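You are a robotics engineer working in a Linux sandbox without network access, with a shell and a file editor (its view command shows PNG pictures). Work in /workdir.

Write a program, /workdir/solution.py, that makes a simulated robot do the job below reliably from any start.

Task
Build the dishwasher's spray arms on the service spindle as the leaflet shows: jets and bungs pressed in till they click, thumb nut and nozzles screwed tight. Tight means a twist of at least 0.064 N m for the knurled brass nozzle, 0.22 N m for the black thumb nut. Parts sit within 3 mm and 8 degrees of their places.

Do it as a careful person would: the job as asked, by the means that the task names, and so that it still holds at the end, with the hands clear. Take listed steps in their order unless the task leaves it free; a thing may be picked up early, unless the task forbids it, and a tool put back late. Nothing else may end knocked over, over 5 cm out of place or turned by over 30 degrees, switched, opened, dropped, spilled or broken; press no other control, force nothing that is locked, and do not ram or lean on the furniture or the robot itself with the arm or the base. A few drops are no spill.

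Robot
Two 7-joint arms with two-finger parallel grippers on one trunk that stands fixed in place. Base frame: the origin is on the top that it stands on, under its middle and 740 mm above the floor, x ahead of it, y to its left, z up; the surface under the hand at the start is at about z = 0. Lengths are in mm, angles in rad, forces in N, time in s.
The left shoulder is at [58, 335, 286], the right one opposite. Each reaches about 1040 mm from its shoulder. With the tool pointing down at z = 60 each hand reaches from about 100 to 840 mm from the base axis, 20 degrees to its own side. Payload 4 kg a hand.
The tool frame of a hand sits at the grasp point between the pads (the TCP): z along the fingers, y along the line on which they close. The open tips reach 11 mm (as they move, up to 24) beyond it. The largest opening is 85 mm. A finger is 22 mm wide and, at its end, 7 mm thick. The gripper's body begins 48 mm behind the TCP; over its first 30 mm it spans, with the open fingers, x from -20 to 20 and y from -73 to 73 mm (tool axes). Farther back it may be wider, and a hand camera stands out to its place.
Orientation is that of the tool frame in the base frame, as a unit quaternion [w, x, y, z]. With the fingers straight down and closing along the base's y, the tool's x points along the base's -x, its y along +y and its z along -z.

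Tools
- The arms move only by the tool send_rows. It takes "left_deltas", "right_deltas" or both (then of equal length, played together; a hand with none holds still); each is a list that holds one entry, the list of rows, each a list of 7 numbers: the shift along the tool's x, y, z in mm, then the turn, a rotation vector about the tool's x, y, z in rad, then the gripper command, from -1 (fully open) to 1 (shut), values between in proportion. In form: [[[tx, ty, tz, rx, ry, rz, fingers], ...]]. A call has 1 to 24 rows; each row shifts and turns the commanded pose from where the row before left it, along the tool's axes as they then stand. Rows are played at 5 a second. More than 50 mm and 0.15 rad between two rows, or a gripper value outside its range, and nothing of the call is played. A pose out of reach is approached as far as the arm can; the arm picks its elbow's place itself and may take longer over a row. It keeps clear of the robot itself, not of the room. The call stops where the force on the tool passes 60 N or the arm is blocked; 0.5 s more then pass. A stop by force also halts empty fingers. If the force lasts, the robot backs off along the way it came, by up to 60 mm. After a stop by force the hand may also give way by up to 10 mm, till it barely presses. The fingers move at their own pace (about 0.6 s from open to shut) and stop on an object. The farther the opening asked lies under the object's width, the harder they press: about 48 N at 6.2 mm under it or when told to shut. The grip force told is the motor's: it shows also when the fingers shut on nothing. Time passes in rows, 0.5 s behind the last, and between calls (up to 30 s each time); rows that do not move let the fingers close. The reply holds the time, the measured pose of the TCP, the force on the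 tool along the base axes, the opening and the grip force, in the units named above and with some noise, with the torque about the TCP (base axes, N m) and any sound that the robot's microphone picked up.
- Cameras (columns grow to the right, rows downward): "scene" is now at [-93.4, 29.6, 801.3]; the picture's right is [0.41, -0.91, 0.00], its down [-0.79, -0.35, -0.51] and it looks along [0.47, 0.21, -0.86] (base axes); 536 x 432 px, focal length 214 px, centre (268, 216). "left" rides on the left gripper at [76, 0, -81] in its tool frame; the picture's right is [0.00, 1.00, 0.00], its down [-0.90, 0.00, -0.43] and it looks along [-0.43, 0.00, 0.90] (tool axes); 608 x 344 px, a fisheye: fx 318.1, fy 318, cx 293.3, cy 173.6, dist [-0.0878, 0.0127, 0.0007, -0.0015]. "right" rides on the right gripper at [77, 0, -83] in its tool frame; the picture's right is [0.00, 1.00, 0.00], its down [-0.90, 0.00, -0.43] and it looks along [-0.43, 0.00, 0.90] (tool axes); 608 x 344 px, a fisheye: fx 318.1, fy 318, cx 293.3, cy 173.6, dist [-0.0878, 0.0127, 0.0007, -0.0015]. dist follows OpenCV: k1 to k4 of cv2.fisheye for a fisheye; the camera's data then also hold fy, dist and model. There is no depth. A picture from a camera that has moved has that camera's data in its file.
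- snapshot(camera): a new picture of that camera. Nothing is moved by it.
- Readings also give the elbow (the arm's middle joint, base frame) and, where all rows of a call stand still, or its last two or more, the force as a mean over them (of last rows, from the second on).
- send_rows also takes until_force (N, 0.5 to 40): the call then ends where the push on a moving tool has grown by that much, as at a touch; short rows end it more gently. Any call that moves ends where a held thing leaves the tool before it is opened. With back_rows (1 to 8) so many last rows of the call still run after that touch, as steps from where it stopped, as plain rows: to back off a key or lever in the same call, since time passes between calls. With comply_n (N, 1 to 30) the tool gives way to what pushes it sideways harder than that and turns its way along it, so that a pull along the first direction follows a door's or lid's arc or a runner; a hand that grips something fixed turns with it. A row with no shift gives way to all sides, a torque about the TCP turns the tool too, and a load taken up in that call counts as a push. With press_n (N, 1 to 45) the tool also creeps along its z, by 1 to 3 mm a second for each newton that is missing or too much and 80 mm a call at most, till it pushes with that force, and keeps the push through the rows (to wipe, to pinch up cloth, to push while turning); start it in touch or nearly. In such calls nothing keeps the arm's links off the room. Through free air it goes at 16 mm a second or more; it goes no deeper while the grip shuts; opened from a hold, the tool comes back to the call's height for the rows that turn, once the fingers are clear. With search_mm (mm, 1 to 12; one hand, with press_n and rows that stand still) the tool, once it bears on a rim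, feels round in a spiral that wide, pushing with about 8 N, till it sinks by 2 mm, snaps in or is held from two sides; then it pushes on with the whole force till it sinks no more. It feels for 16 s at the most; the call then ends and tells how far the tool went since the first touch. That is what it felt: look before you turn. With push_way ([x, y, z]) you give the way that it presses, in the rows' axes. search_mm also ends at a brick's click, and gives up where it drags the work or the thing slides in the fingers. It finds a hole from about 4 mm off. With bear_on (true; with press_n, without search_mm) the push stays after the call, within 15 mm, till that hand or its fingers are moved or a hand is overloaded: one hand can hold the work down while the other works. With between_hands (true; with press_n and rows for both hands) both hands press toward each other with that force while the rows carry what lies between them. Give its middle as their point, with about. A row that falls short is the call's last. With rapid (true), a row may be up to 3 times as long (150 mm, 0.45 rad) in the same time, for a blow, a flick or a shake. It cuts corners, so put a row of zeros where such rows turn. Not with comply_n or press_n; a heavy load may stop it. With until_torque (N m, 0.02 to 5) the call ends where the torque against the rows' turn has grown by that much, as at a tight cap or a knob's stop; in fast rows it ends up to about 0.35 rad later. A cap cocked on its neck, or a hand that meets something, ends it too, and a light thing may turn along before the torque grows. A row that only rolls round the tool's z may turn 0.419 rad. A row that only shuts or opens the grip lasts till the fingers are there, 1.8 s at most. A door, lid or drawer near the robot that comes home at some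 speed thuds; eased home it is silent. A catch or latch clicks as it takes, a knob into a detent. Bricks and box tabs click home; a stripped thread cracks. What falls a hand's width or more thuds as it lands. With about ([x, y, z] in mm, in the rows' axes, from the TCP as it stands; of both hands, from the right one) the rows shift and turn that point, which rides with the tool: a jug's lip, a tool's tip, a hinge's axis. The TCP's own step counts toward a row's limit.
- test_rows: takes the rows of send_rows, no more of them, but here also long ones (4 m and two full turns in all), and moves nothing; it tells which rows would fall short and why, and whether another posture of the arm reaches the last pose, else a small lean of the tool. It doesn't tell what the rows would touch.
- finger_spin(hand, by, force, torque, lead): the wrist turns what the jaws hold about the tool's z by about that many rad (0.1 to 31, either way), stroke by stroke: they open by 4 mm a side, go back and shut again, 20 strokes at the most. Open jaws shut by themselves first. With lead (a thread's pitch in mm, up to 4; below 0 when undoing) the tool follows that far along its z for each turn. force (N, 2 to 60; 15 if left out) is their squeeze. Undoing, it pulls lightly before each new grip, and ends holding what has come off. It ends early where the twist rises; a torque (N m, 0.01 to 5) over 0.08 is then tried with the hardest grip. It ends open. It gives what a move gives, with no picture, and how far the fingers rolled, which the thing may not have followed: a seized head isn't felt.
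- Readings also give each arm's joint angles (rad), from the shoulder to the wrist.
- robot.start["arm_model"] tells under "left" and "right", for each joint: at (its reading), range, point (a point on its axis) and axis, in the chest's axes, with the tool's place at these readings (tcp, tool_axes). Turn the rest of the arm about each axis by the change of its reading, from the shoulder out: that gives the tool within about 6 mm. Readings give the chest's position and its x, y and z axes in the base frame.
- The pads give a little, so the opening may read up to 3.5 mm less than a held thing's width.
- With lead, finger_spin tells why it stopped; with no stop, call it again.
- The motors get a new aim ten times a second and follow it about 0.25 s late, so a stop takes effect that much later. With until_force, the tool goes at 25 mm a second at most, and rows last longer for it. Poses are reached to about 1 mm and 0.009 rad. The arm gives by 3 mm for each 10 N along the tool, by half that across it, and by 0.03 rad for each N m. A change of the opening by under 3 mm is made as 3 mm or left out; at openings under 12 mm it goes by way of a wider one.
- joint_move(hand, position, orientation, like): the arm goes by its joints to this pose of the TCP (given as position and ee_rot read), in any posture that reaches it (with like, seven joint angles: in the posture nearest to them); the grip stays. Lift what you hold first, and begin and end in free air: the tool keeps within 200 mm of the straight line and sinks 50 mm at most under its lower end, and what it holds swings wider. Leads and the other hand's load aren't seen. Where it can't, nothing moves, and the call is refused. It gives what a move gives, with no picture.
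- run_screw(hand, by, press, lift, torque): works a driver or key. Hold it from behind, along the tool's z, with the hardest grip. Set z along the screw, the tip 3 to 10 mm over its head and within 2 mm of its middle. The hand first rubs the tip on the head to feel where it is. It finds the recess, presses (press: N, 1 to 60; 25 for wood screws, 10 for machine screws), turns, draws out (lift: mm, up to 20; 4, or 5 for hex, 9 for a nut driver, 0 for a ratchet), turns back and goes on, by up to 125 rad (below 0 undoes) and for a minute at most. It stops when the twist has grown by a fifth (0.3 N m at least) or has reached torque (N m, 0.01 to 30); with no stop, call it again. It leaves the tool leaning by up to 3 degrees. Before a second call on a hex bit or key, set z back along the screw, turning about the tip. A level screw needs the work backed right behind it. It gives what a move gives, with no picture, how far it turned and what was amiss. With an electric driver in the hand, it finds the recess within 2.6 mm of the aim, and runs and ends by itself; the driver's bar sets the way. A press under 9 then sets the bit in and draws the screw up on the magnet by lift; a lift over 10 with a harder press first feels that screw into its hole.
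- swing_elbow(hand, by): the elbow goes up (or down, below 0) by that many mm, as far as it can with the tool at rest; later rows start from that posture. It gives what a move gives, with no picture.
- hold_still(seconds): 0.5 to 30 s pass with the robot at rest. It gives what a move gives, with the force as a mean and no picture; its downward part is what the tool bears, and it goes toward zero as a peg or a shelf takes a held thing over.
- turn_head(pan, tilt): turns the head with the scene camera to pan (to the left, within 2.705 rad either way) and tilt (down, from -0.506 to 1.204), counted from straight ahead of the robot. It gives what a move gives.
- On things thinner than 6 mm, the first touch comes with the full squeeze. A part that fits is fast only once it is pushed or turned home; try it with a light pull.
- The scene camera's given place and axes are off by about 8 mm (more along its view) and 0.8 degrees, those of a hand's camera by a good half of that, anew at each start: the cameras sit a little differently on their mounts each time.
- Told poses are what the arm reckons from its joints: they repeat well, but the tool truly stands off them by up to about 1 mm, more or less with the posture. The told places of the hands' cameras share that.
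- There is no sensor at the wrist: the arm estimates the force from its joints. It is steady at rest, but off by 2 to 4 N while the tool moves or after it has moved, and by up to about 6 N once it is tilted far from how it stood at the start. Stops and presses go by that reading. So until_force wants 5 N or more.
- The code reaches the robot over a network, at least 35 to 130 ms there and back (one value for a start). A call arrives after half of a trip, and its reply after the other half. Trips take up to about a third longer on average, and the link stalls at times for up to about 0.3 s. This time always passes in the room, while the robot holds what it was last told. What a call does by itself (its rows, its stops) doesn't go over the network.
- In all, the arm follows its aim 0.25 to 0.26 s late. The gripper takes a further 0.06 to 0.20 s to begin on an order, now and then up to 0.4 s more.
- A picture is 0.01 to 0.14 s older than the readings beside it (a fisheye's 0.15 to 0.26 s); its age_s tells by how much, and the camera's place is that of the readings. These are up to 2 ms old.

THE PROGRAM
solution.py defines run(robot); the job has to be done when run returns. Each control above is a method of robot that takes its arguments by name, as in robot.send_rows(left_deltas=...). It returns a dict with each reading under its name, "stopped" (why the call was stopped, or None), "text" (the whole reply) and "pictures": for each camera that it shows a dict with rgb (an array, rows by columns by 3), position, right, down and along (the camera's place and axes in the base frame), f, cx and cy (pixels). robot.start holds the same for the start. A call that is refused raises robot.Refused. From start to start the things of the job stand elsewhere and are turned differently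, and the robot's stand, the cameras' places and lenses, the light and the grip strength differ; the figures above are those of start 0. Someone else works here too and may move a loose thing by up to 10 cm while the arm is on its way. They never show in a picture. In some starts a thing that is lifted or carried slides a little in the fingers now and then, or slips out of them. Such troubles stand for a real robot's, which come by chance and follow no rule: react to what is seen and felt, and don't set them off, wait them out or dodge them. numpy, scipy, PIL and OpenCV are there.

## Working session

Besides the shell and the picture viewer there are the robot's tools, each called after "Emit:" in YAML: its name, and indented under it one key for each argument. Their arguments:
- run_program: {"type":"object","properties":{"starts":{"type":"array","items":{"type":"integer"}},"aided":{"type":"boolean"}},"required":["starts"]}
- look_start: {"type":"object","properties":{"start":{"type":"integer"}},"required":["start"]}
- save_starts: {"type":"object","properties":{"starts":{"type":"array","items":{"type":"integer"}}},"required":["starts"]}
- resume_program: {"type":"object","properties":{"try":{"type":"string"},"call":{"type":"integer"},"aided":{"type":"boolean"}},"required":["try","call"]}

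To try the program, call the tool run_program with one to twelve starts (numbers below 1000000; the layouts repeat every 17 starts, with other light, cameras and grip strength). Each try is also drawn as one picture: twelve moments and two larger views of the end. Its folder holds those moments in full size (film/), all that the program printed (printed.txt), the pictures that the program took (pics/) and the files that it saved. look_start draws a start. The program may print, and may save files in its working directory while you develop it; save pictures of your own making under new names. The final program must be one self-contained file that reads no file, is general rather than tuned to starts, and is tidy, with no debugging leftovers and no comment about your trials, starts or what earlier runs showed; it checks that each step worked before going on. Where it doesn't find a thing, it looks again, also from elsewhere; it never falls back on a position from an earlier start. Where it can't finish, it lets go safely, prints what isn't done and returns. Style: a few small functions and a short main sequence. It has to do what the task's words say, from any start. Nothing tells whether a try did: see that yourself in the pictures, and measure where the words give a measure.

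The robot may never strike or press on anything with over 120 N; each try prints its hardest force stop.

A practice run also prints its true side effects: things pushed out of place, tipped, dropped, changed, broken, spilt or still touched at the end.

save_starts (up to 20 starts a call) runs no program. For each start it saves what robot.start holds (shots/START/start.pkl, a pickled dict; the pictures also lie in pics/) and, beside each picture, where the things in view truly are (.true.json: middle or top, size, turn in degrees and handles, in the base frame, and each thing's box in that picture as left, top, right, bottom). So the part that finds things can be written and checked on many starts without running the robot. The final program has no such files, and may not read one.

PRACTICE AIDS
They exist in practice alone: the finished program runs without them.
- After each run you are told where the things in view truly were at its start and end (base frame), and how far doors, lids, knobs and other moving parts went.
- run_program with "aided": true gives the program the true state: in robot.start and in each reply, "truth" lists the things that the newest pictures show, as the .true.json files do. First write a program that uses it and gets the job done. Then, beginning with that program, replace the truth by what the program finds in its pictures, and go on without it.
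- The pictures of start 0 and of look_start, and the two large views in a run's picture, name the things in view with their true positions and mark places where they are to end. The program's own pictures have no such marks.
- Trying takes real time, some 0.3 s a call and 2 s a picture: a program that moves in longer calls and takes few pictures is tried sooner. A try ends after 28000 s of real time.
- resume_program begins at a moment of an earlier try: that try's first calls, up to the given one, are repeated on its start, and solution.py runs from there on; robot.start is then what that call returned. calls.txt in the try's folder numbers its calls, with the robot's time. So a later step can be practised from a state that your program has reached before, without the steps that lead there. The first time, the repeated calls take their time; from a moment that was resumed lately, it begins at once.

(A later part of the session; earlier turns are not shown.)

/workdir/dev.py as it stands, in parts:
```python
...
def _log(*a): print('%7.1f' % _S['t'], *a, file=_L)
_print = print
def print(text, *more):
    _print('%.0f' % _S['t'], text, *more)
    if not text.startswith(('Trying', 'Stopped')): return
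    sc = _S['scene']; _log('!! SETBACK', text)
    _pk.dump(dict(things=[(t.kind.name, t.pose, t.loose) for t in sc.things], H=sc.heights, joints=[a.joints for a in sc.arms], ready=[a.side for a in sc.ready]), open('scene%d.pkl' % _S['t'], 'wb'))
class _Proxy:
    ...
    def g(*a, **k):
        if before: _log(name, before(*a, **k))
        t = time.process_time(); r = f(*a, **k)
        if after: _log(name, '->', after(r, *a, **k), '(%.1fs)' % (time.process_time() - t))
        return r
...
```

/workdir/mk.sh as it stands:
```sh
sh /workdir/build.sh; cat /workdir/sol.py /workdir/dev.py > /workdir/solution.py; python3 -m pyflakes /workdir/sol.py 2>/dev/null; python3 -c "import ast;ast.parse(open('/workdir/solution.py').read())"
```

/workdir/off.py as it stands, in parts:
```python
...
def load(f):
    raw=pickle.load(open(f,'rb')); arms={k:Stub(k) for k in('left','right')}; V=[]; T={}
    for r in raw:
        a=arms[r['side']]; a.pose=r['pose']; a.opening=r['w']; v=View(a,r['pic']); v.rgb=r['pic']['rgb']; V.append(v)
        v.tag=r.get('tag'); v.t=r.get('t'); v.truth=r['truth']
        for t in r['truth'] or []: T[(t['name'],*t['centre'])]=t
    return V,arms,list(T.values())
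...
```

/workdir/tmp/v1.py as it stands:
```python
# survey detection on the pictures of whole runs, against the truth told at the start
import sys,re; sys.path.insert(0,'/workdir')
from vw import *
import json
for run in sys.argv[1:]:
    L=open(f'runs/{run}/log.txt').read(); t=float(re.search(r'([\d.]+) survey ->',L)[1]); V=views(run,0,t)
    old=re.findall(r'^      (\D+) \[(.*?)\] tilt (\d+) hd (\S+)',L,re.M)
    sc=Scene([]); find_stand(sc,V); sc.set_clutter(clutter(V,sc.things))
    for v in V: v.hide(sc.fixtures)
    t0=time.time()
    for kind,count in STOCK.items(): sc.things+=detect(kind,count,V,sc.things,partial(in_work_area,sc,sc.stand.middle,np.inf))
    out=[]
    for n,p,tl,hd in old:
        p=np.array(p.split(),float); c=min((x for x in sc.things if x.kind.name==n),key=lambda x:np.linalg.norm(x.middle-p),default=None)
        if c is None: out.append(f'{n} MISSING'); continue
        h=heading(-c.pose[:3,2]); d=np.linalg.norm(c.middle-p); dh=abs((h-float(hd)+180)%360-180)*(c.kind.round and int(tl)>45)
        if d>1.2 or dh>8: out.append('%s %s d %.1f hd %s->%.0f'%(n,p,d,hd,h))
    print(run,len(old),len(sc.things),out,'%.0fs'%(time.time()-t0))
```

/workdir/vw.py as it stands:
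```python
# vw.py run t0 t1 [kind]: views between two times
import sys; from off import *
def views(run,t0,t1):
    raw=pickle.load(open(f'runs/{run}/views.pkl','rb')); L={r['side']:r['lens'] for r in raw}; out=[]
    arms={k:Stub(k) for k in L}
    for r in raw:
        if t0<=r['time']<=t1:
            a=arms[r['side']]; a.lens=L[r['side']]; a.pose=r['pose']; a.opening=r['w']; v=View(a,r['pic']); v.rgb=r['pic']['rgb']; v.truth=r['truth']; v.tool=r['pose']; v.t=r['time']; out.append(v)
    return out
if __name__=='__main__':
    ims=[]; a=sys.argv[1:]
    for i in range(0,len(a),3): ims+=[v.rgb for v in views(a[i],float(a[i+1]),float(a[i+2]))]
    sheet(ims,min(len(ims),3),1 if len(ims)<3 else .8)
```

Emit:
run_program:
  starts: [124,125,126,127,128,129,130,131,132,133,134,135]
  aided: false

```text
start 124: the program crashed; ended at 0 s after 0 calls; force stops 0; side effects: none; picture: runs/044_start124/film.png
truly, at the start (base frame, mm): bearing ring middle [199.0, -173.0, 5.0], turned -158.0 degrees; grey wash arm middle [148.0, 63.0, 11.0], turned 96.0 degrees; spacer sleeve middle [236.0, 67.0, 15.0], turned -51.0 degrees; steel rinse arm middle [382.0, -291.0, 7.0], turned 108.0 degrees; blue jet middle [510.0, 277.0, 8.0], turned -61.0 degrees; blue jet middle [323.0, 154.0, 8.0], turned -101.0 degrees; blue jet middle [300.0, -38.0, 8.0], turned -48.0 degrees; blue jet middle [172.0, 271.0, 8.0], turned 151.0 degrees; blue jet middle [259.0, 249.0, 8.0], turned 93.0 degrees; blue jet middle [326.0, 222.0, 8.0], turned 50.0 degrees; red bung middle [493.0, 342.0, 11.0], turned -35.0 degrees; red bung middle [253.0, 422.0, 11.0], turned 88.0 degrees; knurled brass nozzle middle [484.0, -214.0, 10.0], turned -146.0 degrees; knurled brass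 nozzle middle [332.0, -134.0, 10.0], turned -52.0 degrees; black thumb nut middle [205.0, -256.0, 9.0], turned -137.0 degrees; short divider middle [335.0, -418.0, 36.0], turned 0.0 degrees
truly, at the end (base frame, mm): bearing ring middle [199.0, -173.0, 5.0], turned -158.0 degrees; grey wash arm middle [148.0, 63.0, 11.0], turned 96.0 degrees; spacer sleeve middle [236.0, 67.0, 15.0], turned -51.0 degrees; steel rinse arm middle [382.0, -291.0, 7.0], turned 108.0 degrees; blue jet middle [510.0, 277.0, 8.0], turned -61.0 degrees; blue jet middle [323.0, 154.0, 8.0], turned -101.0 degrees; blue jet middle [300.0, -38.0, 8.0], turned -48.0 degrees; blue jet middle [172.0, 271.0, 8.0], turned 151.0 degrees; blue jet middle [259.0, 249.0, 8.0], turned 93.0 degrees; blue jet middle [326.0, 222.0, 8.0], turned 50.0 degrees; red bung middle [493.0, 342.0, 11.0], turned -35.0 degrees; red bung middle [253.0, 422.0, 11.0], turned 88.0 degrees; knurled brass nozzle middle [484.0, -214.0, 10.0], turned -146.0 degrees; knurled brass nozzle middle [332.0, -134.0, 10.0], turned -52.0 degrees; black thumb nut middle [205.0, -256.0, 9.0], turned -137.0 degrees; short divider middle [335.0, -418.0, 36.0], turned 0.0 degrees
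0 time 0, cpu 0
Traceback (most recent call last):
  File "solution.py", line 1831, in run
    try: _run(_Proxy(robot))
         ~~~~^^^^^^^^^^^^^^^
  File "solution.py", line 1764, in run
    survey(scene)
    ~~~~~~^^^^^^^
  File "solution.py", line 1811, in g
    if before: _log(name, before(*a, **k))
               ~~~~^^^^^^^^^^^^^^^^^^^^^^^
  File "solution.py", line 1779, in _log
    def _log(*a): print('%7.1f' % _S['t'], *a, file=_L)
                  ~~~~~^^^^^^^^^^^^^^^^^^^^^^^^^^^^^^^^
TypeError: print() got an unexpected keyword argument 'file'

During handling of the above exception, another exception occurred:

Traceback (most recent call last):
  File "solution.py", line 1832, in run
    except Exception: _log(_tb.format_exc()); raise
                      ~~~~^^^^^^^^^^^^^^^^^^
  File "solution.py", line 1779, in _log
    def _log(*a): print('%7.1f' % _S['t'], *a, file=_L)
                  ~~~~~^^^^^^^^^^^^^^^^^^^^^^^^^^^^^^^^
TypeError: print() got an unexpected keyword argument 'file'

start 125: the program crashed; ended at 0 s after 0 calls; force stops 0; side effects: none; picture: runs/044_start125/film.png
truly, at the start (base frame, mm): bearing ring middle [198.0, 680.0, 5.0], turned -49.0 degrees; grey wash arm middle [102.0, 517.0, 11.0], turned 159.0 degrees; spacer sleeve middle [473.0, 692.0, 15.0], turned -57.0 degrees; steel rinse arm middle [300.0, 311.0, 7.0], turned -92.0 degrees; blue jet middle [145.0, 900.0, 8.0], turned -29.0 degrees; blue jet middle [413.0, 685.0, 16.0], turned -60.0 degrees; blue jet middle [366.0, 554.0, 16.0], turned 152.0 degrees; blue jet middle [313.0, 573.0, 16.0], turned 49.0 degrees; blue jet middle [431.0, 863.0, 8.0], turned -128.0 degrees; blue jet middle [258.0, 651.0, 8.0], turned 65.0 degrees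; red bung middle [166.0, 854.0, 11.0], turned 66.0 degrees; red bung middle [169.0, 774.0, 11.0], turned -9.0 degrees; knurled brass nozzle middle [381.0, 621.0, 18.0], turned 2.0 degrees; knurled brass nozzle middle [372.0, 714.0, 18.0], turned 94.0 degrees; black thumb nut middle [472.0, 333.0, 9.0], turned 10.0 degrees; long divider middle [285.0, 28.0, 36.0], turned 0.0 degrees
truly, at the end (base frame, mm): bearing ring middle [198.0, 680.0, 5.0], turned -49.0 degrees; grey wash arm middle [102.0, 517.0, 11.0], turned 159.0 degrees; spacer sleeve middle [473.0, 692.0, 15.0], turned -57.0 degrees; steel rinse arm middle [300.0, 311.0, 7.0], turned -92.0 degrees; blue jet middle [145.0, 900.0, 8.0], turned -29.0 degrees; blue jet middle [413.0, 685.0, 16.0], turned -60.0 degrees; blue jet middle [366.0, 554.0, 16.0], turned 152.0 degrees; blue jet middle [313.0, 573.0, 16.0], turned 49.0 degrees; blue jet middle [431.0, 863.0, 8.0], turned -128.0 degrees; blue jet middle [258.0, 651.0, 8.0], turned 65.0 degrees; red bung middle [166.0, 854.0, 11.0], turned 66.0 degrees; red bung middle [169.0, 774.0, 11.0], turned -9.0 degrees; knurled brass nozzle middle [381.0, 621.0, 18.0], turned 2.0 degrees; knurled brass nozzle middle [372.0, 714.0, 18.0], turned 94.0 degrees; black thumb nut middle [472.0, 333.0, 9.0], turned 10.0 degrees; long divider middle [285.0, 28.0, 36.0], turned 0.0 degrees
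0 time 0, cpu 0
Traceback (most recent call last):
  File "solution.py", line 1831, in run
    try: _run(_Proxy(robot))
         ~~~~^^^^^^^^^^^^^^^
  File "solution.py", line 1764, in run
    survey(scene)
    ~~~~~~^^^^^^^
  File "solution.py", line 1811, in g
    if before: _log(name, before(*a, **k))
               ~~~~^^^^^^^^^^^^^^^^^^^^^^^
  File "solution.py", line 1779, in _log
    def _log(*a): print('%7.1f' % _S['t'], *a, file=_L)
                  ~~~~~^^^^^^^^^^^^^^^^^^^^^^^^^^^^^^^^
TypeError: print() got an unexpected keyword argument 'file'

During handling of the above exception, another exception occurred:

Traceback (most recent call last):
  File "solution.py", line 1832, in run
    except Exception: _log(_tb.format_exc()); raise
                      ~~~~^^^^^^^^^^^^^^^^^^
  File "solution.py", line 1779, in _log
    def _log(*a): print('%7.1f' % _S['t'], *a, file=_L)
                  ~~~~~^^^^^^^^^^^^^^^^^^^^^^^^^^^^^^^^
TypeError: print() got an unexpected keyword argument 'file'

start 126: the program crashed; ended at 0 s after 0 calls; force stops 0; side effects: none; picture: runs/044_start126/film.png
truly, at the start (base frame, mm): bearing ring middle [194.0, -336.0, 5.0], turned -109.0 degrees; grey wash arm middle [197.0, 0.0, 11.0], turned -84.0 degrees; spacer sleeve middle [290.0, -277.0, 15.0], turned 153.0 degrees; steel rinse arm middle [495.0, -336.0, 7.0], turned 30.0 degrees; blue jet middle [185.0, 249.0, 8.0], turned -117.0 degrees; blue jet middle [133.0, 264.0, 8.0], turned 96.0 degrees; blue jet middle [447.0, 365.0, 8.0], turned -74.0 degrees; blue jet middle [349.0, -16.0, 16.0], turned 28.0 degrees; blue jet middle [305.0, 49.0, 16.0], turned 143.0 degrees; blue jet middle [459.0, 54.0, 8.0], turned 15.0 degrees;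 red bung middle [78.0, 128.0, 11.0], turned 38.0 degrees; red bung middle [524.0, 277.0, 11.0], turned 164.0 degrees; knurled brass nozzle middle [99.0, -164.0, 10.0], turned 36.0 degrees; knurled brass nozzle middle [348.0, 50.0, 18.0], turned -7.0 degrees; black thumb nut middle [217.0, -235.0, 9.0], turned 73.0 degrees; short divider middle [285.0, -468.0, 36.0], turned 0.0 degrees
truly, at the end (base frame, mm): bearing ring middle [194.0, -336.0, 5.0], turned -109.0 degrees; grey wash arm middle [197.0, 0.0, 11.0], turned -84.0 degrees; spacer sleeve middle [290.0, -277.0, 15.0], turned 153.0 degrees; steel rinse arm middle [495.0, -336.0, 7.0], turned 30.0 degrees; blue jet middle [185.0, 249.0, 8.0], turned -117.0 degrees; blue jet middle [133.0, 264.0, 8.0], turned 96.0 degrees; blue jet middle [447.0, 365.0, 8.0], turned -74.0 degrees; blue jet middle [349.0, -16.0, 16.0], turned 28.0 degrees; blue jet middle [305.0, 49.0, 16.0], turned 143.0 degrees; blue jet middle [459.0, 54.0, 8.0], turned 15.0 degrees; red bung middle [78.0, 128.0, 11.0], turned 38.0 degrees; red bung middle [524.0, 277.0, 11.0], turned 164.0 degrees; knurled brass nozzle middle [99.0, -164.0, 10.0], turned 36.0 degrees; knurled brass nozzle middle [348.0, 50.0, 18.0], turned -7.0 degrees; black thumb nut middle [217.0, -235.0, 9.0], turned 73.0 degrees; short divider middle [285.0, -468.0, 36.0], turned 0.0 degrees
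0 time 0, cpu 0
Traceback (most recent call last):
  File "solution.py", line 1831, in run
    try: _run(_Proxy(robot))
         ~~~~^^^^^^^^^^^^^^^
  File "solution.py", line 1764, in run
    survey(scene)
    ~~~~~~^^^^^^^
  File "solution.py", line 1811, in g
    if before: _log(name, before(*a, **k))
               ~~~~^^^^^^^^^^^^^^^^^^^^^^^
  File "solution.py", line 1779, in _log
    def _log(*a): print('%7.1f' % _S['t'], *a, file=_L)
                  ~~~~~^^^^^^^^^^^^^^^^^^^^^^^^^^^^^^^^
TypeError: print() got an unexpected keyword argument 'file'

During handling of the above exception, another exception occurred:

Traceback (most recent call last):
  File "solution.py", line 1832, in run
    except Exception: _log(_tb.format_exc()); raise
                      ~~~~^^^^^^^^^^^^^^^^^^
  File "solution.py", line 1779, in _log
    def _log(*a): print('%7.1f' % _S['t'], *a, file=_L)
                  ~~~~~^^^^^^^^^^^^^^^^^^^^^^^^^^^^^^^^
TypeError: print() got an unexpected keyword argument 'file'

start 127: the program crashed; ended at 0 s after 0 calls; force stops 0; side effects: none; picture: runs/044_start127/film.png
truly, at the start (base frame, mm): bearing ring middle [330.0, -247.0, 5.0], turned -77.0 degrees; grey wash arm middle [255.0, -30.0, 11.0], turned -90.0 degrees; spacer sleeve middle [462.0, -308.0, 15.0], turned 178.0 degrees; steel rinse arm middle [228.0, -395.0, 7.0], turned -138.0 degrees; blue jet middle [169.0, 44.0, 8.0], turned 169.0 degrees; blue jet middle [511.0, 98.0, 8.0], turned 136.0 degrees; blue jet middle [293.0, 369.0, 8.0], turned 64.0 degrees; blue jet middle [472.0, 43.0, 16.0], turned -38.0 degrees; blue jet middle [256.0, 170.0, 8.0], turned -155.0 degrees; blue jet middle [304.0, 106.0, 8.0], turned -73.0 degrees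; red bung middle [69.0, 133.0, 11.0], turned 54.0 degrees; red bung middle [95.0, 48.0, 11.0], turned 26.0 degrees; knurled brass nozzle middle [340.0, -62.0, 17.0], turned 71.0 degrees; knurled brass nozzle middle [167.0, -85.0, 10.0], turned 141.0 degrees; black thumb nut middle [509.0, -83.0, 9.0], turned 128.0 degrees; spray arm leaflet middle [656.0, -33.0, 133.0], turned -90.0 degrees
truly, at the end (base frame, mm): bearing ring middle [330.0, -247.0, 5.0], turned -77.0 degrees; grey wash arm middle [255.0, -30.0, 11.0], turned -90.0 degrees; spacer sleeve middle [462.0, -308.0, 15.0], turned 178.0 degrees; steel rinse arm middle [228.0, -395.0, 7.0], turned -138.0 degrees; blue jet middle [169.0, 44.0, 8.0], turned 169.0 degrees; blue jet middle [511.0, 98.0, 8.0], turned 136.0 degrees; blue jet middle [293.0, 369.0, 8.0], turned 64.0 degrees; blue jet middle [472.0, 43.0, 16.0], turned -38.0 degrees; blue jet middle [256.0, 170.0, 8.0], turned -155.0 degrees; blue jet middle [304.0, 106.0, 8.0], turned -73.0 degrees; red bung middle [69.0, 133.0, 11.0], turned 54.0 degrees; red bung middle [95.0, 48.0, 11.0], turned 26.0 degrees; knurled brass nozzle middle [340.0, -62.0, 17.0], turned 71.0 degrees; knurled brass nozzle middle [167.0, -85.0, 10.0], turned 141.0 degrees; black thumb nut middle [509.0, -83.0, 9.0], turned 128.0 degrees; spray arm leaflet middle [656.0, -33.0, 133.0], turned -90.0 degrees
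0 time 0, cpu 0
Traceback (most recent call last):
  File "solution.py", line 1831, in run
    try: _run(_Proxy(robot))
         ~~~~^^^^^^^^^^^^^^^
  File "solution.py", line 1764, in run
    survey(scene)
    ~~~~~~^^^^^^^
  File "solution.py", line 1811, in g
    if before: _log(name, before(*a, **k))
               ~~~~^^^^^^^^^^^^^^^^^^^^^^^
  File "solution.py", line 1779, in _log
    def _log(*a): print('%7.1f' % _S['t'], *a, file=_L)
                  ~~~~~^^^^^^^^^^^^^^^^^^^^^^^^^^^^^^^^
TypeError: print() got an unexpected keyword argument 'file'

During handling of the above exception, another exception occurred:

Traceback (most recent call last):
  File "solution.py", line 1832, in run
    except Exception: _log(_tb.format_exc()); raise
                      ~~~~^^^^^^^^^^^^^^^^^^
  File "solution.py", line 1779, in _log
    def _log(*a): print('%7.1f' % _S['t'], *a, file=_L)
                  ~~~~~^^^^^^^^^^^^^^^^^^^^^^^^^^^^^^^^
TypeError: print() got an unexpected keyword argument 'file'

start 128: the program crashed; ended at 0 s after 0 calls; force stops 0; side effects: none; picture: runs/044_start128/film.png
truly, at the start (base frame, mm): bearing ring middle [297.0, 358.0, 5.0], turned -149.0 degrees; grey wash arm middle [161.0, 671.0, 11.0], turned -144.0 degrees; spacer sleeve middle [526.0, 332.0, 15.0], turned -143.0 degrees; steel rinse arm middle [400.0, 188.0, 7.0], turned 9.0 degrees; blue jet middle [505.0, 729.0, 8.0], turned -96.0 degrees; blue jet middle [194.0, 901.0, 8.0], turned 72.0 degrees; blue jet middle [385.0, 622.0, 16.0], turned 31.0 degrees; blue jet middle [514.0, 641.0, 8.0], turned -65.0 degrees; blue jet middle [578.0, 914.0, 8.0], turned 128.0 degrees; blue jet middle [429.0, 559.0, 16.0], turned 23.0 degrees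; red bung middle [507.0, 574.0, 11.0], turned -150.0 degrees; red bung middle [507.0, 845.0, 11.0], turned 97.0 degrees; knurled brass nozzle middle [202.0, 452.0, 10.0], turned 146.0 degrees; knurled brass nozzle middle [430.0, 498.0, 18.0], turned -109.0 degrees; black thumb nut middle [269.0, 496.0, 9.0], turned -50.0 degrees; short divider middle [335.0, 30.0, 36.0], turned 0.0 degrees
truly, at the end (base frame, mm): bearing ring middle [297.0, 358.0, 5.0], turned -149.0 degrees; grey wash arm middle [161.0, 671.0, 11.0], turned -144.0 degrees; spacer sleeve middle [526.0, 332.0, 15.0], turned -143.0 degrees; steel rinse arm middle [400.0, 188.0, 7.0], turned 9.0 degrees; blue jet middle [505.0, 729.0, 8.0], turned -96.0 degrees; blue jet middle [194.0, 901.0, 8.0], turned 72.0 degrees; blue jet middle [385.0, 622.0, 16.0], turned 31.0 degrees; blue jet middle [514.0, 641.0, 8.0], turned -65.0 degrees; blue jet middle [578.0, 914.0, 8.0], turned 128.0 degrees; blue jet middle [429.0, 559.0, 16.0], turned 23.0 degrees; red bung middle [507.0, 574.0, 11.0], turned -150.0 degrees; red bung middle [507.0, 845.0, 11.0], turned 97.0 degrees; knurled brass nozzle middle [202.0, 452.0, 10.0], turned 146.0 degrees; knurled brass nozzle middle [430.0, 498.0, 18.0], turned -109.0 degrees; black thumb nut middle [269.0, 496.0, 9.0], turned -50.0 degrees; short divider middle [335.0, 30.0, 36.0], turned 0.0 degrees
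0 time 0, cpu 0
Traceback (most recent call last):
  File "solution.py", line 1831, in run
    try: _run(_Proxy(robot))
         ~~~~^^^^^^^^^^^^^^^
  File "solution.py", line 1764, in run
    survey(scene)
    ~~~~~~^^^^^^^
  File "solution.py", line 1811, in g
    if before: _log(name, before(*a, **k))
               ~~~~^^^^^^^^^^^^^^^^^^^^^^^
  File "solution.py", line 1779, in _log
    def _log(*a): print('%7.1f' % _S['t'], *a, file=_L)
                  ~~~~~^^^^^^^^^^^^^^^^^^^^^^^^^^^^^^^^
TypeError: print() got an unexpected keyword argument 'file'

During handling of the above exception, another exception occurred:

Traceback (most recent call last):
  File "solution.py", line 1832, in run
    except Exception: _log(_tb.format_exc()); raise
                      ~~~~^^^^^^^^^^^^^^^^^^
  File "solution.py", line 1779, in _log
    def _log(*a): print('%7.1f' % _S['t'], *a, file=_L)
                  ~~~~~^^^^^^^^^^^^^^^^^^^^^^^^^^^^^^^^
TypeError: print() got an unexpected keyword argument 'file'

start 129: the program crashed; ended at 0 s after 0 calls; force stops 0; side effects: none; picture: runs/044_start129/film.png
truly, at the start (base frame, mm): bearing ring middle [213.0, -276.0, 5.0], turned -83.0 degrees; grey wash arm middle [249.0, -30.0, 11.0], turned -91.0 degrees; spacer sleeve middle [424.0, -205.0, 15.0], turned -96.0 degrees; steel rinse arm middle [341.0, -326.0, 7.0], turned 88.0 degrees; blue jet middle [427.0, 22.0, 16.0], turned 5.0 degrees; blue jet middle [371.0, 71.0, 16.0], turned 74.0 degrees; blue jet middle [318.0, 145.0, 8.0], turned 94.0 degrees; blue jet middle [306.0, -15.0, 8.0], turned 84.0 degrees; blue jet middle [427.0, 91.0, 16.0], turned 27.0 degrees; blue jet middle [132.0, 199.0, 8.0], turned -103.0 degrees; red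 bung middle [190.0, -2.0, 11.0], turned 175.0 degrees; red bung middle [408.0, 365.0, 11.0], turned 77.0 degrees; knurled brass nozzle middle [191.0, -123.0, 10.0], turned 70.0 degrees; knurled brass nozzle middle [510.0, 82.0, 10.0], turned 102.0 degrees; black thumb nut middle [504.0, -44.0, 9.0], turned 8.0 degrees; spray arm leaflet middle [650.0, -28.0, 133.0], turned -93.0 degrees
truly, at the end (base frame, mm): bearing ring middle [213.0, -276.0, 5.0], turned -83.0 degrees; grey wash arm middle [249.0, -30.0, 11.0], turned -91.0 degrees; spacer sleeve middle [424.0, -205.0, 15.0], turned -96.0 degrees; steel rinse arm middle [341.0, -326.0, 7.0], turned 88.0 degrees; blue jet middle [427.0, 22.0, 16.0], turned 5.0 degrees; blue jet middle [371.0, 71.0, 16.0], turned 74.0 degrees; blue jet middle [318.0, 145.0, 8.0], turned 94.0 degrees; blue jet middle [306.0, -15.0, 8.0], turned 84.0 degrees; blue jet middle [427.0, 91.0, 16.0], turned 27.0 degrees; blue jet middle [132.0, 199.0, 8.0], turned -103.0 degrees; red bung middle [190.0, -2.0, 11.0], turned 175.0 degrees; red bung middle [408.0, 365.0, 11.0], turned 77.0 degrees; knurled brass nozzle middle [191.0, -123.0, 10.0], turned 70.0 degrees; knurled brass nozzle middle [510.0, 82.0, 10.0], turned 102.0 degrees; black thumb nut middle [504.0, -44.0, 9.0], turned 8.0 degrees; spray arm leaflet middle [650.0, -28.0, 133.0], turned -93.0 degrees
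0 time 0, cpu 0
Traceback (most recent call last):
  File "solution.py", line 1831, in run
    try: _run(_Proxy(robot))
         ~~~~^^^^^^^^^^^^^^^
  File "solution.py", line 1764, in run
    survey(scene)
    ~~~~~~^^^^^^^
  File "solution.py", line 1811, in g
    if before: _log(name, before(*a, **k))
               ~~~~^^^^^^^^^^^^^^^^^^^^^^^
  File "solution.py", line 1779, in _log
    def _log(*a): print('%7.1f' % _S['t'], *a, file=_L)
                  ~~~~~^^^^^^^^^^^^^^^^^^^^^^^^^^^^^^^^
TypeError: print() got an unexpected keyword argument 'file'

During handling of the above exception, another exception occurred:

Traceback (most recent call last):
  File "solution.py", line 1832, in run
    except Exception: _log(_tb.format_exc()); raise
                      ~~~~^^^^^^^^^^^^^^^^^^
  File "solution.py", line 1779, in _log
    def _log(*a): print('%7.1f' % _S['t'], *a, file=_L)
                  ~~~~~^^^^^^^^^^^^^^^^^^^^^^^^^^^^^^^^
TypeError: print() got an unexpected keyword argument 'file'

start 130: the program crashed; ended at 0 s after 0 calls; force stops 0; side effects: none; picture: runs/044_start130/film.png
truly, at the start (base frame, mm): bearing ring middle [273.0, -221.0, 5.0], turned 125.0 degrees; grey wash arm middle [216.0, 33.0, 11.0], turned 124.0 degrees; spacer sleeve middle [365.0, -152.0, 15.0], turned 20.0 degrees; steel rinse arm middle [488.0, -262.0, 7.0], turned -36.0 degrees; blue jet middle [195.0, 219.0, 8.0], turned -22.0 degrees; blue jet middle [241.0, 225.0, 8.0], turned -170.0 degrees; blue jet middle [464.0, 354.0, 8.0], turned -125.0 degrees; blue jet middle [309.0, 241.0, 8.0], turned -43.0 degrees; blue jet middle [422.0, 82.0, 16.0], turned -158.0 degrees; blue jet middle [383.0, -24.0, 16.0], turned 37.0 degrees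; red bung middle [518.0, 196.0, 11.0], turned -175.0 degrees; red bung middle [513.0, 151.0, 11.0], turned 83.0 degrees; knurled brass nozzle middle [376.0, 118.0, 18.0], turned -22.0 degrees; knurled brass nozzle middle [195.0, -225.0, 10.0], turned 37.0 degrees; black thumb nut middle [517.0, 87.0, 9.0], turned 134.0 degrees; short divider middle [335.0, -418.0, 36.0], turned 0.0 degrees
truly, at the end (base frame, mm): bearing ring middle [273.0, -221.0, 5.0], turned 125.0 degrees; grey wash arm middle [216.0, 33.0, 11.0], turned 124.0 degrees; spacer sleeve middle [365.0, -152.0, 15.0], turned 20.0 degrees; steel rinse arm middle [488.0, -262.0, 7.0], turned -36.0 degrees; blue jet middle [195.0, 219.0, 8.0], turned -22.0 degrees; blue jet middle [241.0, 225.0, 8.0], turned -170.0 degrees; blue jet middle [464.0, 354.0, 8.0], turned -125.0 degrees; blue jet middle [309.0, 241.0, 8.0], turned -43.0 degrees; blue jet middle [422.0, 82.0, 16.0], turned -158.0 degrees; blue jet middle [383.0, -24.0, 16.0], turned 37.0 degrees; red bung middle [518.0, 196.0, 11.0], turned -175.0 degrees; red bung middle [513.0, 151.0, 11.0], turned 83.0 degrees; knurled brass nozzle middle [376.0, 118.0, 18.0], turned -22.0 degrees; knurled brass nozzle middle [195.0, -225.0, 10.0], turned 37.0 degrees; black thumb nut middle [517.0, 87.0, 9.0], turned 134.0 degrees; short divider middle [335.0, -418.0, 36.0], turned 0.0 degrees
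0 time 0, cpu 1
Traceback (most recent call last):
  File "solution.py", line 1831, in run
    try: _run(_Proxy(robot))
         ~~~~^^^^^^^^^^^^^^^
  File "solution.py", line 1764, in run
    survey(scene)
    ~~~~~~^^^^^^^
  File "solution.py", line 1811, in g
    if before: _log(name, before(*a, **k))
               ~~~~^^^^^^^^^^^^^^^^^^^^^^^
  File "solution.py", line 1779, in _log
    def _log(*a): print('%7.1f' % _S['t'], *a, file=_L)
                  ~~~~~^^^^^^^^^^^^^^^^^^^^^^^^^^^^^^^^
TypeError: print() got an unexpected keyword argument 'file'

During handling of the above exception, another exception occurred:

Traceback (most recent call last):
  File "solution.py", line 1832, in run
    except Exception: _log(_tb.format_exc()); raise
                      ~~~~^^^^^^^^^^^^^^^^^^
  File "solution.py", line 1779, in _log
    def _log(*a): print('%7.1f' % _S['t'], *a, file=_L)
                  ~~~~~^^^^^^^^^^^^^^^^^^^^^^^^^^^^^^^^
TypeError: print() got an unexpected keyword argument 'file'

start 131: the program crashed; ended at 0 s after 0 calls; force stops 0; side effects: none; picture: runs/044_start131/film.png
truly, at the start (base frame, mm): bearing ring middle [145.0, 49.0, 5.0], turned -57.0 degrees; grey wash arm middle [282.0, 16.0, 11.0], turned 94.0 degrees; spacer sleeve middle [174.0, -63.0, 15.0], turned -6.0 degrees; steel rinse arm middle [371.0, -222.0, 7.0], turned 152.0 degrees; blue jet middle [205.0, 382.0, 8.0], turned 60.0 degrees; blue jet middle [509.0, 258.0, 8.0], turned -106.0 degrees; blue jet middle [471.0, 193.0, 16.0], turned -64.0 degrees; blue jet middle [176.0, 212.0, 8.0], turned 44.0 degrees; blue jet middle [224.0, 216.0, 8.0], turned -179.0 degrees; blue jet middle [424.0, 257.0, 8.0], turned -73.0 degrees; red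 bung middle [499.0, 55.0, 11.0], turned 38.0 degrees; red bung middle [339.0, 465.0, 11.0], turned 69.0 degrees; knurled brass nozzle middle [395.0, -3.0, 18.0], turned 107.0 degrees; knurled brass nozzle middle [454.0, 104.0, 18.0], turned 68.0 degrees; black thumb nut middle [119.0, -117.0, 9.0], turned 27.0 degrees; spray arm leaflet middle [645.0, -24.0, 133.0], turned -85.0 degrees
truly, at the end (base frame, mm): bearing ring middle [145.0, 49.0, 5.0], turned -57.0 degrees; grey wash arm middle [282.0, 16.0, 11.0], turned 94.0 degrees; spacer sleeve middle [174.0, -63.0, 15.0], turned -6.0 degrees; steel rinse arm middle [371.0, -222.0, 7.0], turned 152.0 degrees; blue jet middle [205.0, 382.0, 8.0], turned 60.0 degrees; blue jet middle [509.0, 258.0, 8.0], turned -106.0 degrees; blue jet middle [471.0, 193.0, 16.0], turned -64.0 degrees; blue jet middle [176.0, 212.0, 8.0], turned 44.0 degrees; blue jet middle [224.0, 216.0, 8.0], turned -179.0 degrees; blue jet middle [424.0, 257.0, 8.0], turned -73.0 degrees; red bung middle [499.0, 55.0, 11.0], turned 38.0 degrees; red bung middle [339.0, 465.0, 11.0], turned 69.0 degrees; knurled brass nozzle middle [395.0, -3.0, 18.0], turned 107.0 degrees; knurled brass nozzle middle [454.0, 104.0, 18.0], turned 68.0 degrees; black thumb nut middle [119.0, -117.0, 9.0], turned 27.0 degrees; spray arm leaflet middle [645.0, -24.0, 133.0], turned -85.0 degrees
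0 time 0, cpu 0
Traceback (most recent call last):
  File "solution.py", line 1831, in run
    try: _run(_Proxy(robot))
         ~~~~^^^^^^^^^^^^^^^
  File "solution.py", line 1764, in run
    survey(scene)
    ~~~~~~^^^^^^^
  File "solution.py", line 1811, in g
    if before: _log(name, before(*a, **k))
               ~~~~^^^^^^^^^^^^^^^^^^^^^^^
  File "solution.py", line 1779, in _log
    def _log(*a): print('%7.1f' % _S['t'], *a, file=_L)
                  ~~~~~^^^^^^^^^^^^^^^^^^^^^^^^^^^^^^^^
TypeError: print() got an unexpected keyword argument 'file'

During handling of the above exception, another exception occurred:

Traceback (most recent call last):
  File "solution.py", line 1832, in run
    except Exception: _log(_tb.format_exc()); raise
                      ~~~~^^^^^^^^^^^^^^^^^^
  File "solution.py", line 1779, in _log
    def _log(*a): print('%7.1f' % _S['t'], *a, file=_L)
                  ~~~~~^^^^^^^^^^^^^^^^^^^^^^^^^^^^^^^^
TypeError: print() got an unexpected keyword argument 'file'

start 132: the program crashed; ended at 0 s after 0 calls; force stops 0; side effects: none; picture: runs/044_start132/film.png
truly, at the start (base frame, mm): bearing ring middle [470.0, -109.0, 5.0], turned -128.0 degrees; grey wash arm middle [176.0, 30.0, 11.0], turned 99.0 degrees; spacer sleeve middle [285.0, -47.0, 15.0], turned 164.0 degrees; steel rinse arm middle [339.0, -260.0, 7.0], turned -97.0 degrees; blue jet middle [325.0, 409.0, 8.0], turned 151.0 degrees; blue jet middle [275.0, 164.0, 8.0], turned 26.0 degrees; blue jet middle [292.0, 81.0, 8.0], turned 16.0 degrees; blue jet middle [491.0, -7.0, 8.0], turned 6.0 degrees; blue jet middle [456.0, 257.0, 8.0], turned -177.0 degrees; blue jet middle [278.0, 236.0, 8.0], turned -143.0 degrees; red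 bung middle [482.0, 139.0, 11.0], turned -88.0 degrees; red bung middle [251.0, 49.0, 11.0], turned 173.0 degrees; knurled brass nozzle middle [430.0, 67.0, 18.0], turned 63.0 degrees; knurled brass nozzle middle [255.0, -124.0, 10.0], turned -34.0 degrees; black thumb nut middle [467.0, -274.0, 9.0], turned 46.0 degrees; spray arm leaflet middle [651.0, 142.0, 133.0], turned -88.0 degrees
truly, at the end (base frame, mm): bearing ring middle [470.0, -109.0, 5.0], turned -128.0 degrees; grey wash arm middle [176.0, 30.0, 11.0], turned 99.0 degrees; spacer sleeve middle [285.0, -47.0, 15.0], turned 164.0 degrees; steel rinse arm middle [339.0, -260.0, 7.0], turned -97.0 degrees; blue jet middle [325.0, 409.0, 8.0], turned 151.0 degrees; blue jet middle [275.0, 164.0, 8.0], turned 26.0 degrees; blue jet middle [292.0, 81.0, 8.0], turned 16.0 degrees; blue jet middle [491.0, -7.0, 8.0], turned 6.0 degrees; blue jet middle [456.0, 257.0, 8.0], turned -177.0 degrees; blue jet middle [278.0, 236.0, 8.0], turned -143.0 degrees; red bung middle [482.0, 139.0, 11.0], turned -88.0 degrees; red bung middle [251.0, 49.0, 11.0], turned 173.0 degrees; knurled brass nozzle middle [430.0, 67.0, 18.0], turned 63.0 degrees; knurled brass nozzle middle [255.0, -124.0, 10.0], turned -34.0 degrees; black thumb nut middle [467.0, -274.0, 9.0], turned 46.0 degrees; spray arm leaflet middle [651.0, 142.0, 133.0], turned -88.0 degrees
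0 time 0, cpu 1
Traceback (most recent call last):
  File "solution.py", line 1831, in run
    try: _run(_Proxy(robot))
         ~~~~^^^^^^^^^^^^^^^
  File "solution.py", line 1764, in run
    survey(scene)
    ~~~~~~^^^^^^^
  File "solution.py", line 1811, in g
    if before: _log(name, before(*a, **k))
               ~~~~^^^^^^^^^^^^^^^^^^^^^^^
  File "solution.py", line 1779, in _log
    def _log(*a): print('%7.1f' % _S['t'], *a, file=_L)
                  ~~~~~^^^^^^^^^^^^^^^^^^^^^^^^^^^^^^^^
TypeError: print() got an unexpected keyword argument 'file'

During handling of the above exception, another exception occurred:

Traceback (most recent call last):
  File "solution.py", line 1832, in run
    except Exception: _log(_tb.format_exc()); raise
                      ~~~~^^^^^^^^^^^^^^^^^^
  File "solution.py", line 1779, in _log
    def _log(*a): print('%7.1f' % _S['t'], *a, file=_L)
                  ~~~~~^^^^^^^^^^^^^^^^^^^^^^^^^^^^^^^^
TypeError: print() got an unexpected keyword argument 'file'

start 133: the program crashed; ended at 0 s after 0 calls; force stops 0; side effects: none; picture: runs/044_start133/film.png
truly, at the start (base frame, mm): bearing ring middle [323.0, 216.0, 5.0], turned 160.0 degrees; grey wash arm middle [256.0, 340.0, 11.0], turned -94.0 degrees; spacer sleeve middle [154.0, 379.0, 15.0], turned 74.0 degrees; steel rinse arm middle [194.0, 144.0, 7.0], turned 3.0 degrees; blue jet middle [288.0, 781.0, 8.0], turned -97.0 degrees; blue jet middle [461.0, 679.0, 8.0], turned 73.0 degrees; blue jet middle [178.0, 430.0, 8.0], turned 113.0 degrees; blue jet middle [279.0, 827.0, 8.0], turned -136.0 degrees; blue jet middle [61.0, 468.0, 8.0], turned -112.0 degrees; blue jet middle [129.0, 684.0, 8.0], turned 168.0 degrees; red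 bung middle [435.0, 737.0, 11.0], turned 175.0 degrees; red bung middle [459.0, 502.0, 11.0], turned 17.0 degrees; knurled brass nozzle middle [133.0, 216.0, 10.0], turned 114.0 degrees; knurled brass nozzle middle [431.0, 44.0, 10.0], turned -178.0 degrees; black thumb nut middle [462.0, 284.0, 9.0], turned -75.0 degrees; short divider middle [285.0, -68.0, 36.0], turned 0.0 degrees
truly, at the end (base frame, mm): bearing ring middle [323.0, 216.0, 5.0], turned 160.0 degrees; grey wash arm middle [256.0, 340.0, 11.0], turned -94.0 degrees; spacer sleeve middle [154.0, 379.0, 15.0], turned 74.0 degrees; steel rinse arm middle [194.0, 144.0, 7.0], turned 3.0 degrees; blue jet middle [288.0, 781.0, 8.0], turned -97.0 degrees; blue jet middle [461.0, 679.0, 8.0], turned 73.0 degrees; blue jet middle [178.0, 430.0, 8.0], turned 113.0 degrees; blue jet middle [279.0, 827.0, 8.0], turned -136.0 degrees; blue jet middle [61.0, 468.0, 8.0], turned -112.0 degrees; blue jet middle [129.0, 684.0, 8.0], turned 168.0 degrees; red bung middle [435.0, 737.0, 11.0], turned 175.0 degrees; red bung middle [459.0, 502.0, 11.0], turned 17.0 degrees; knurled brass nozzle middle [133.0, 216.0, 10.0], turned 114.0 degrees; knurled brass nozzle middle [431.0, 44.0, 10.0], turned -178.0 degrees; black thumb nut middle [462.0, 284.0, 9.0], turned -75.0 degrees; short divider middle [285.0, -68.0, 36.0], turned 0.0 degrees
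0 time 0, cpu 0
Traceback (most recent call last):
  File "solution.py", line 1831, in run
    try: _run(_Proxy(robot))
         ~~~~^^^^^^^^^^^^^^^
  File "solution.py", line 1764, in run
    survey(scene)
    ~~~~~~^^^^^^^
  File "solution.py", line 1811, in g
    if before: _log(name, before(*a, **k))
               ~~~~^^^^^^^^^^^^^^^^^^^^^^^
  File "solution.py", line 1779, in _log
    def _log(*a): print('%7.1f' % _S['t'], *a, file=_L)
                  ~~~~~^^^^^^^^^^^^^^^^^^^^^^^^^^^^^^^^
TypeError: print() got an unexpected keyword argument 'file'

During handling of the above exception, another exception occurred:

Traceback (most recent call last):
  File "solution.py", line 1832, in run
    except Exception: _log(_tb.format_exc()); raise
                      ~~~~^^^^^^^^^^^^^^^^^^
  File "solution.py", line 1779, in _log
    def _log(*a): print('%7.1f' % _S['t'], *a, file=_L)
                  ~~~~~^^^^^^^^^^^^^^^^^^^^^^^^^^^^^^^^
TypeError: print() got an unexpected keyword argument 'file'

start 134: the program crashed; ended at 0 s after 0 calls; force stops 0; side effects: none; picture: runs/044_start134/film.png
truly, at the start (base frame, mm): bearing ring middle [244.0, 167.0, 5.0], turned 44.0 degrees; grey wash arm middle [255.0, 370.0, 11.0], turned -90.0 degrees; spacer sleeve middle [199.0, 242.0, 15.0], turned 70.0 degrees; steel rinse arm middle [479.0, -21.0, 7.0], turned 25.0 degrees; blue jet middle [183.0, 468.0, 8.0], turned -60.0 degrees; blue jet middle [437.0, 458.0, 16.0], turned 65.0 degrees; blue jet middle [452.0, 571.0, 8.0], turned 43.0 degrees; blue jet middle [148.0, 512.0, 8.0], turned 78.0 degrees; blue jet middle [540.0, 649.0, 8.0], turned -179.0 degrees; blue jet middle [334.0, 482.0, 10.0], turned -153.0 degrees; red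 bung middle [523.0, 398.0, 11.0], turned -29.0 degrees; red bung middle [171.0, 380.0, 11.0], turned 82.0 degrees; knurled brass nozzle middle [159.0, 288.0, 10.0], turned 38.0 degrees; knurled brass nozzle middle [506.0, 290.0, 10.0], turned -129.0 degrees; black thumb nut middle [372.0, 114.0, 9.0], turned 178.0 degrees; short divider middle [335.0, -118.0, 36.0], turned 0.0 degrees
truly, at the end (base frame, mm): bearing ring middle [244.0, 167.0, 5.0], turned 44.0 degrees; grey wash arm middle [255.0, 370.0, 11.0], turned -90.0 degrees; spacer sleeve middle [199.0, 242.0, 15.0], turned 70.0 degrees; steel rinse arm middle [479.0, -21.0, 7.0], turned 25.0 degrees; blue jet middle [183.0, 468.0, 8.0], turned -60.0 degrees; blue jet middle [437.0, 458.0, 16.0], turned 65.0 degrees; blue jet middle [452.0, 571.0, 8.0], turned 43.0 degrees; blue jet middle [148.0, 512.0, 8.0], turned 78.0 degrees; blue jet middle [540.0, 649.0, 8.0], turned -179.0 degrees; blue jet middle [334.0, 482.0, 10.0], turned -153.0 degrees; red bung middle [523.0, 398.0, 11.0], turned -29.0 degrees; red bung middle [171.0, 380.0, 11.0], turned 82.0 degrees; knurled brass nozzle middle [159.0, 288.0, 10.0], turned 38.0 degrees; knurled brass nozzle middle [506.0, 290.0, 10.0], turned -129.0 degrees; black thumb nut middle [372.0, 114.0, 9.0], turned 178.0 degrees; short divider middle [335.0, -118.0, 36.0], turned 0.0 degrees
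0 time 0, cpu 0
Traceback (most recent call last):
  File "solution.py", line 1831, in run
    try: _run(_Proxy(robot))
         ~~~~^^^^^^^^^^^^^^^
  File "solution.py", line 1764, in run
    survey(scene)
    ~~~~~~^^^^^^^
  File "solution.py", line 1811, in g
    if before: _log(name, before(*a, **k))
               ~~~~^^^^^^^^^^^^^^^^^^^^^^^
  File "solution.py", line 1779, in _log
    def _log(*a): print('%7.1f' % _S['t'], *a, file=_L)
                  ~~~~~^^^^^^^^^^^^^^^^^^^^^^^^^^^^^^^^
TypeError: print() got an unexpected keyword argument 'file'

During handling of the above exception, another exception occurred:

Traceback (most recent call last):
  File "solution.py", line 1832, in run
    except Exception: _log(_tb.format_exc()); raise
                      ~~~~^^^^^^^^^^^^^^^^^^
  File "solution.py", line 1779, in _log
    def _log(*a): print('%7.1f' % _S['t'], *a, file=_L)
                  ~~~~~^^^^^^^^^^^^^^^^^^^^^^^^^^^^^^^^
TypeError: print() got an unexpected keyword argument 'file'

start 135: the program crashed; ended at 0 s after 0 calls; force stops 0; side effects: none; picture: runs/044_start135/film.png
truly, at the start (base frame, mm): bearing ring middle [558.0, -79.0, 5.0], turned -143.0 degrees; grey wash arm middle [268.0, 130.0, 11.0], turned -87.0 degrees; spacer sleeve middle [201.0, -127.0, 15.0], turned -120.0 degrees; steel rinse arm middle [357.0, -162.0, 7.0], turned -76.0 degrees; blue jet middle [267.0, 332.0, 8.0], turned -107.0 degrees; blue jet middle [274.0, -64.0, 8.0], turned -74.0 degrees; blue jet middle [126.0, 166.0, 8.0], turned -43.0 degrees; blue jet middle [474.0, 402.0, 8.0], turned -38.0 degrees; blue jet middle [157.0, 374.0, 8.0], turned 174.0 degrees; blue jet middle [403.0, 258.0, 16.0], turned -47.0 degrees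; red bung middle [218.0, 464.0, 11.0], turned -147.0 degrees; red bung middle [321.0, 491.0, 11.0], turned 39.0 degrees; knurled brass nozzle middle [387.0, 67.0, 18.0], turned 149.0 degrees; knurled brass nozzle middle [361.0, 18.0, 18.0], turned 130.0 degrees; black thumb nut middle [504.0, 28.0, 9.0], turned 127.0 degrees; spray arm leaflet middle [658.0, 181.0, 133.0], turned -92.0 degrees
truly, at the end (base frame, mm): bearing ring middle [558.0, -79.0, 5.0], turned -143.0 degrees; grey wash arm middle [268.0, 130.0, 11.0], turned -87.0 degrees; spacer sleeve middle [201.0, -127.0, 15.0], turned -120.0 degrees; steel rinse arm middle [357.0, -162.0, 7.0], turned -76.0 degrees; blue jet middle [267.0, 332.0, 8.0], turned -107.0 degrees; blue jet middle [274.0, -64.0, 8.0], turned -74.0 degrees; blue jet middle [126.0, 166.0, 8.0], turned -43.0 degrees; blue jet middle [474.0, 402.0, 8.0], turned -38.0 degrees; blue jet middle [157.0, 374.0, 8.0], turned 174.0 degrees; blue jet middle [403.0, 258.0, 16.0], turned -47.0 degrees; red bung middle [218.0, 464.0, 11.0], turned -147.0 degrees; red bung middle [321.0, 491.0, 11.0], turned 39.0 degrees; knurled brass nozzle middle [387.0, 67.0, 18.0], turned 149.0 degrees; knurled brass nozzle middle [361.0, 18.0, 18.0], turned 130.0 degrees; black thumb nut middle [504.0, 28.0, 9.0], turned 127.0 degrees; spray arm leaflet middle [658.0, 181.0, 133.0], turned -92.0 degrees
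0 time 0, cpu 0
Traceback (most recent call last):
  File "solution.py", line 1831, in run
    try: _run(_Proxy(robot))
         ~~~~^^^^^^^^^^^^^^^
  File "solution.py", line 1764, in run
    survey(scene)
    ~~~~~~^^^^^^^
  File "solution.py", line 1811, in g
    if before: _log(name, before(*a, **k))
               ~~~~^^^^^^^^^^^^^^^^^^^^^^^
  File "solution.py", line 1779, in _log
    def _log(*a): print('%7.1f' % _S['t'], *a, file=_L)
                  ~~~~~^^^^^^^^^^^^^^^^^^^^^^^^^^^^^^^^
TypeError: print() got an unexpected keyword argument 'file'

During handling of the above exception, another exception occurred:

Traceback (most recent call last):
  File "solution.py", line 1832, in run
    except Exception: _log(_tb.format_exc()); raise
                      ~~~~^^^^^^^^^^^^^^^^^^
  File "solution.py", line 1779, in _log
    def _log(*a): print('%7.1f' % _S['t'], *a, file=_L)
                  ~~~~~^^^^^^^^^^^^^^^^^^^^^^^^^^^^^^^^
TypeError: print() got an unexpected keyword argument 'file'
```

```bash
cd /workdir && sed -i "s/^def _log(\*a): print(/import builtins as _b\ndef _log(*a): _b.print(/; s/^_print = print$/_print = _b.print/" dev.py && sh mk.sh && mkdir -p tmp/smoke && ls shots | head -3 && cat > tmp/smoke.py <<'E'
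# runs solution.py against a stub robot that only echoes poses: catches plain Python errors before a real try
import pickle, runpy, os, sys, numpy as np
os.chdir('/workdir/tmp/smoke')
start = pickle.load(open('/workdir/shots/0/start.pkl','rb'))
class R:
    class Refused(Exception): pass
    def __init__(s): s.start = start; s.now = dict(start, stopped=None, text='', time=0.); s.n = 0
    def send_rows(s, **k): s.n += 1; return dict(s.now)
    def joint_move(s, hand, position, orientation, like):
        s.n += 1; s.now.update({hand+'_position': position, hand+'_ee_rot': orientation, hand+'_joint angles': like}); return dict(s.now)
    def snapshot(s, camera): s.n += 1; return dict(pictures=start['pictures'])
r = R(); g = runpy.run_path('/workdir/solution.py'); g['run'](r); print('calls', r.n)
E
python3 tmp/smoke.py; tail -3 tmp/smoke/log.txt | cut -c1-200; ls tmp/smoke; cd /workdir; python3 tmp/v1.py 039_start113 039_start117
```

```text
0
1
10
0 Trying again, as a bung is not to be found.
0 Trying again, as a bung is not to be found.
0 Trying again, as a bung is not to be found.
0 Trying again, as a bung is not to be found.
0 Trying again, as a bung is not to be found.
0 Trying again, as a bung is not to be found.
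0 Trying again, as a bung is not to be found.
0 Trying again, as a bung is not to be found.
0 Trying again, as a bung is not to be found.
0 Trying again, as a bung is not to be found.
0 Trying again, as a bung is not to be found.
0 Stopped, as a bung is not to be found. Not done: bearing ring, wash arm, jet, jet, jet, jet, jet, jet, bung, bung, spacer sleeve, rinse arm, thumb nut, nozzle, nozzle
0 time 0, cpu 61
calls 1333
    0.0    #1331 joint r  [ 443.7 -347.8  421.6] F [0. 0. 0.] w 85.3 g0 
    0.0    #1332 joint r  [ 240. -700.  500.] F [0. 0. 0.] w 85.3 g0 
    0.0    #1333 joint r  [ 240. -700.  340.] F [0. 0. 0.] w 85.3 g0 
log.txt
scene0.pkl
views.pkl
039_start113 18 18 [] 14s
039_start117 18 18 [] 13s
```

```bash
cd /workdir && cat src/[a-z]_*.py | cmp - sol.py && cat sol.py dev.py | cmp - solution.py && echo "build is current" && ls runs | tail -3 && sed -n 1,16p dev.py
```

```text
build is current
044_start133
044_start134
044_start135


# ======== development tail (logging only) ========
import pickle as _pk, traceback as _tb
np.set_printoptions(precision=1, suppress=True, linewidth=170)
_L = open('log.txt', 'w', buffering=1); _S = dict(t=0, n=0, views=[], truth=None)
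import builtins as _b
def _log(*a): _b.print('%7.1f' % _S['t'], *a, file=_L)
_print = _b.print
def print(text, *more):
    _print('%.0f' % _S['t'], text, *more)
    if not text.startswith(('Trying', 'Stopped')): return
    sc = _S['scene']; _log('!! SETBACK', text)
    _pk.dump(dict(things=[(t.kind.name, t.pose, t.loose) for t in sc.things], H=sc.heights, joints=[a.joints for a in sc.arms], ready=[a.side for a in sc.ready]), open('scene%d.pkl' % _S['t'], 'wb'))
class _Proxy:
    def __init__(s, r): s._r = r; s.start = r.start; s.Refused = r.Refused
```

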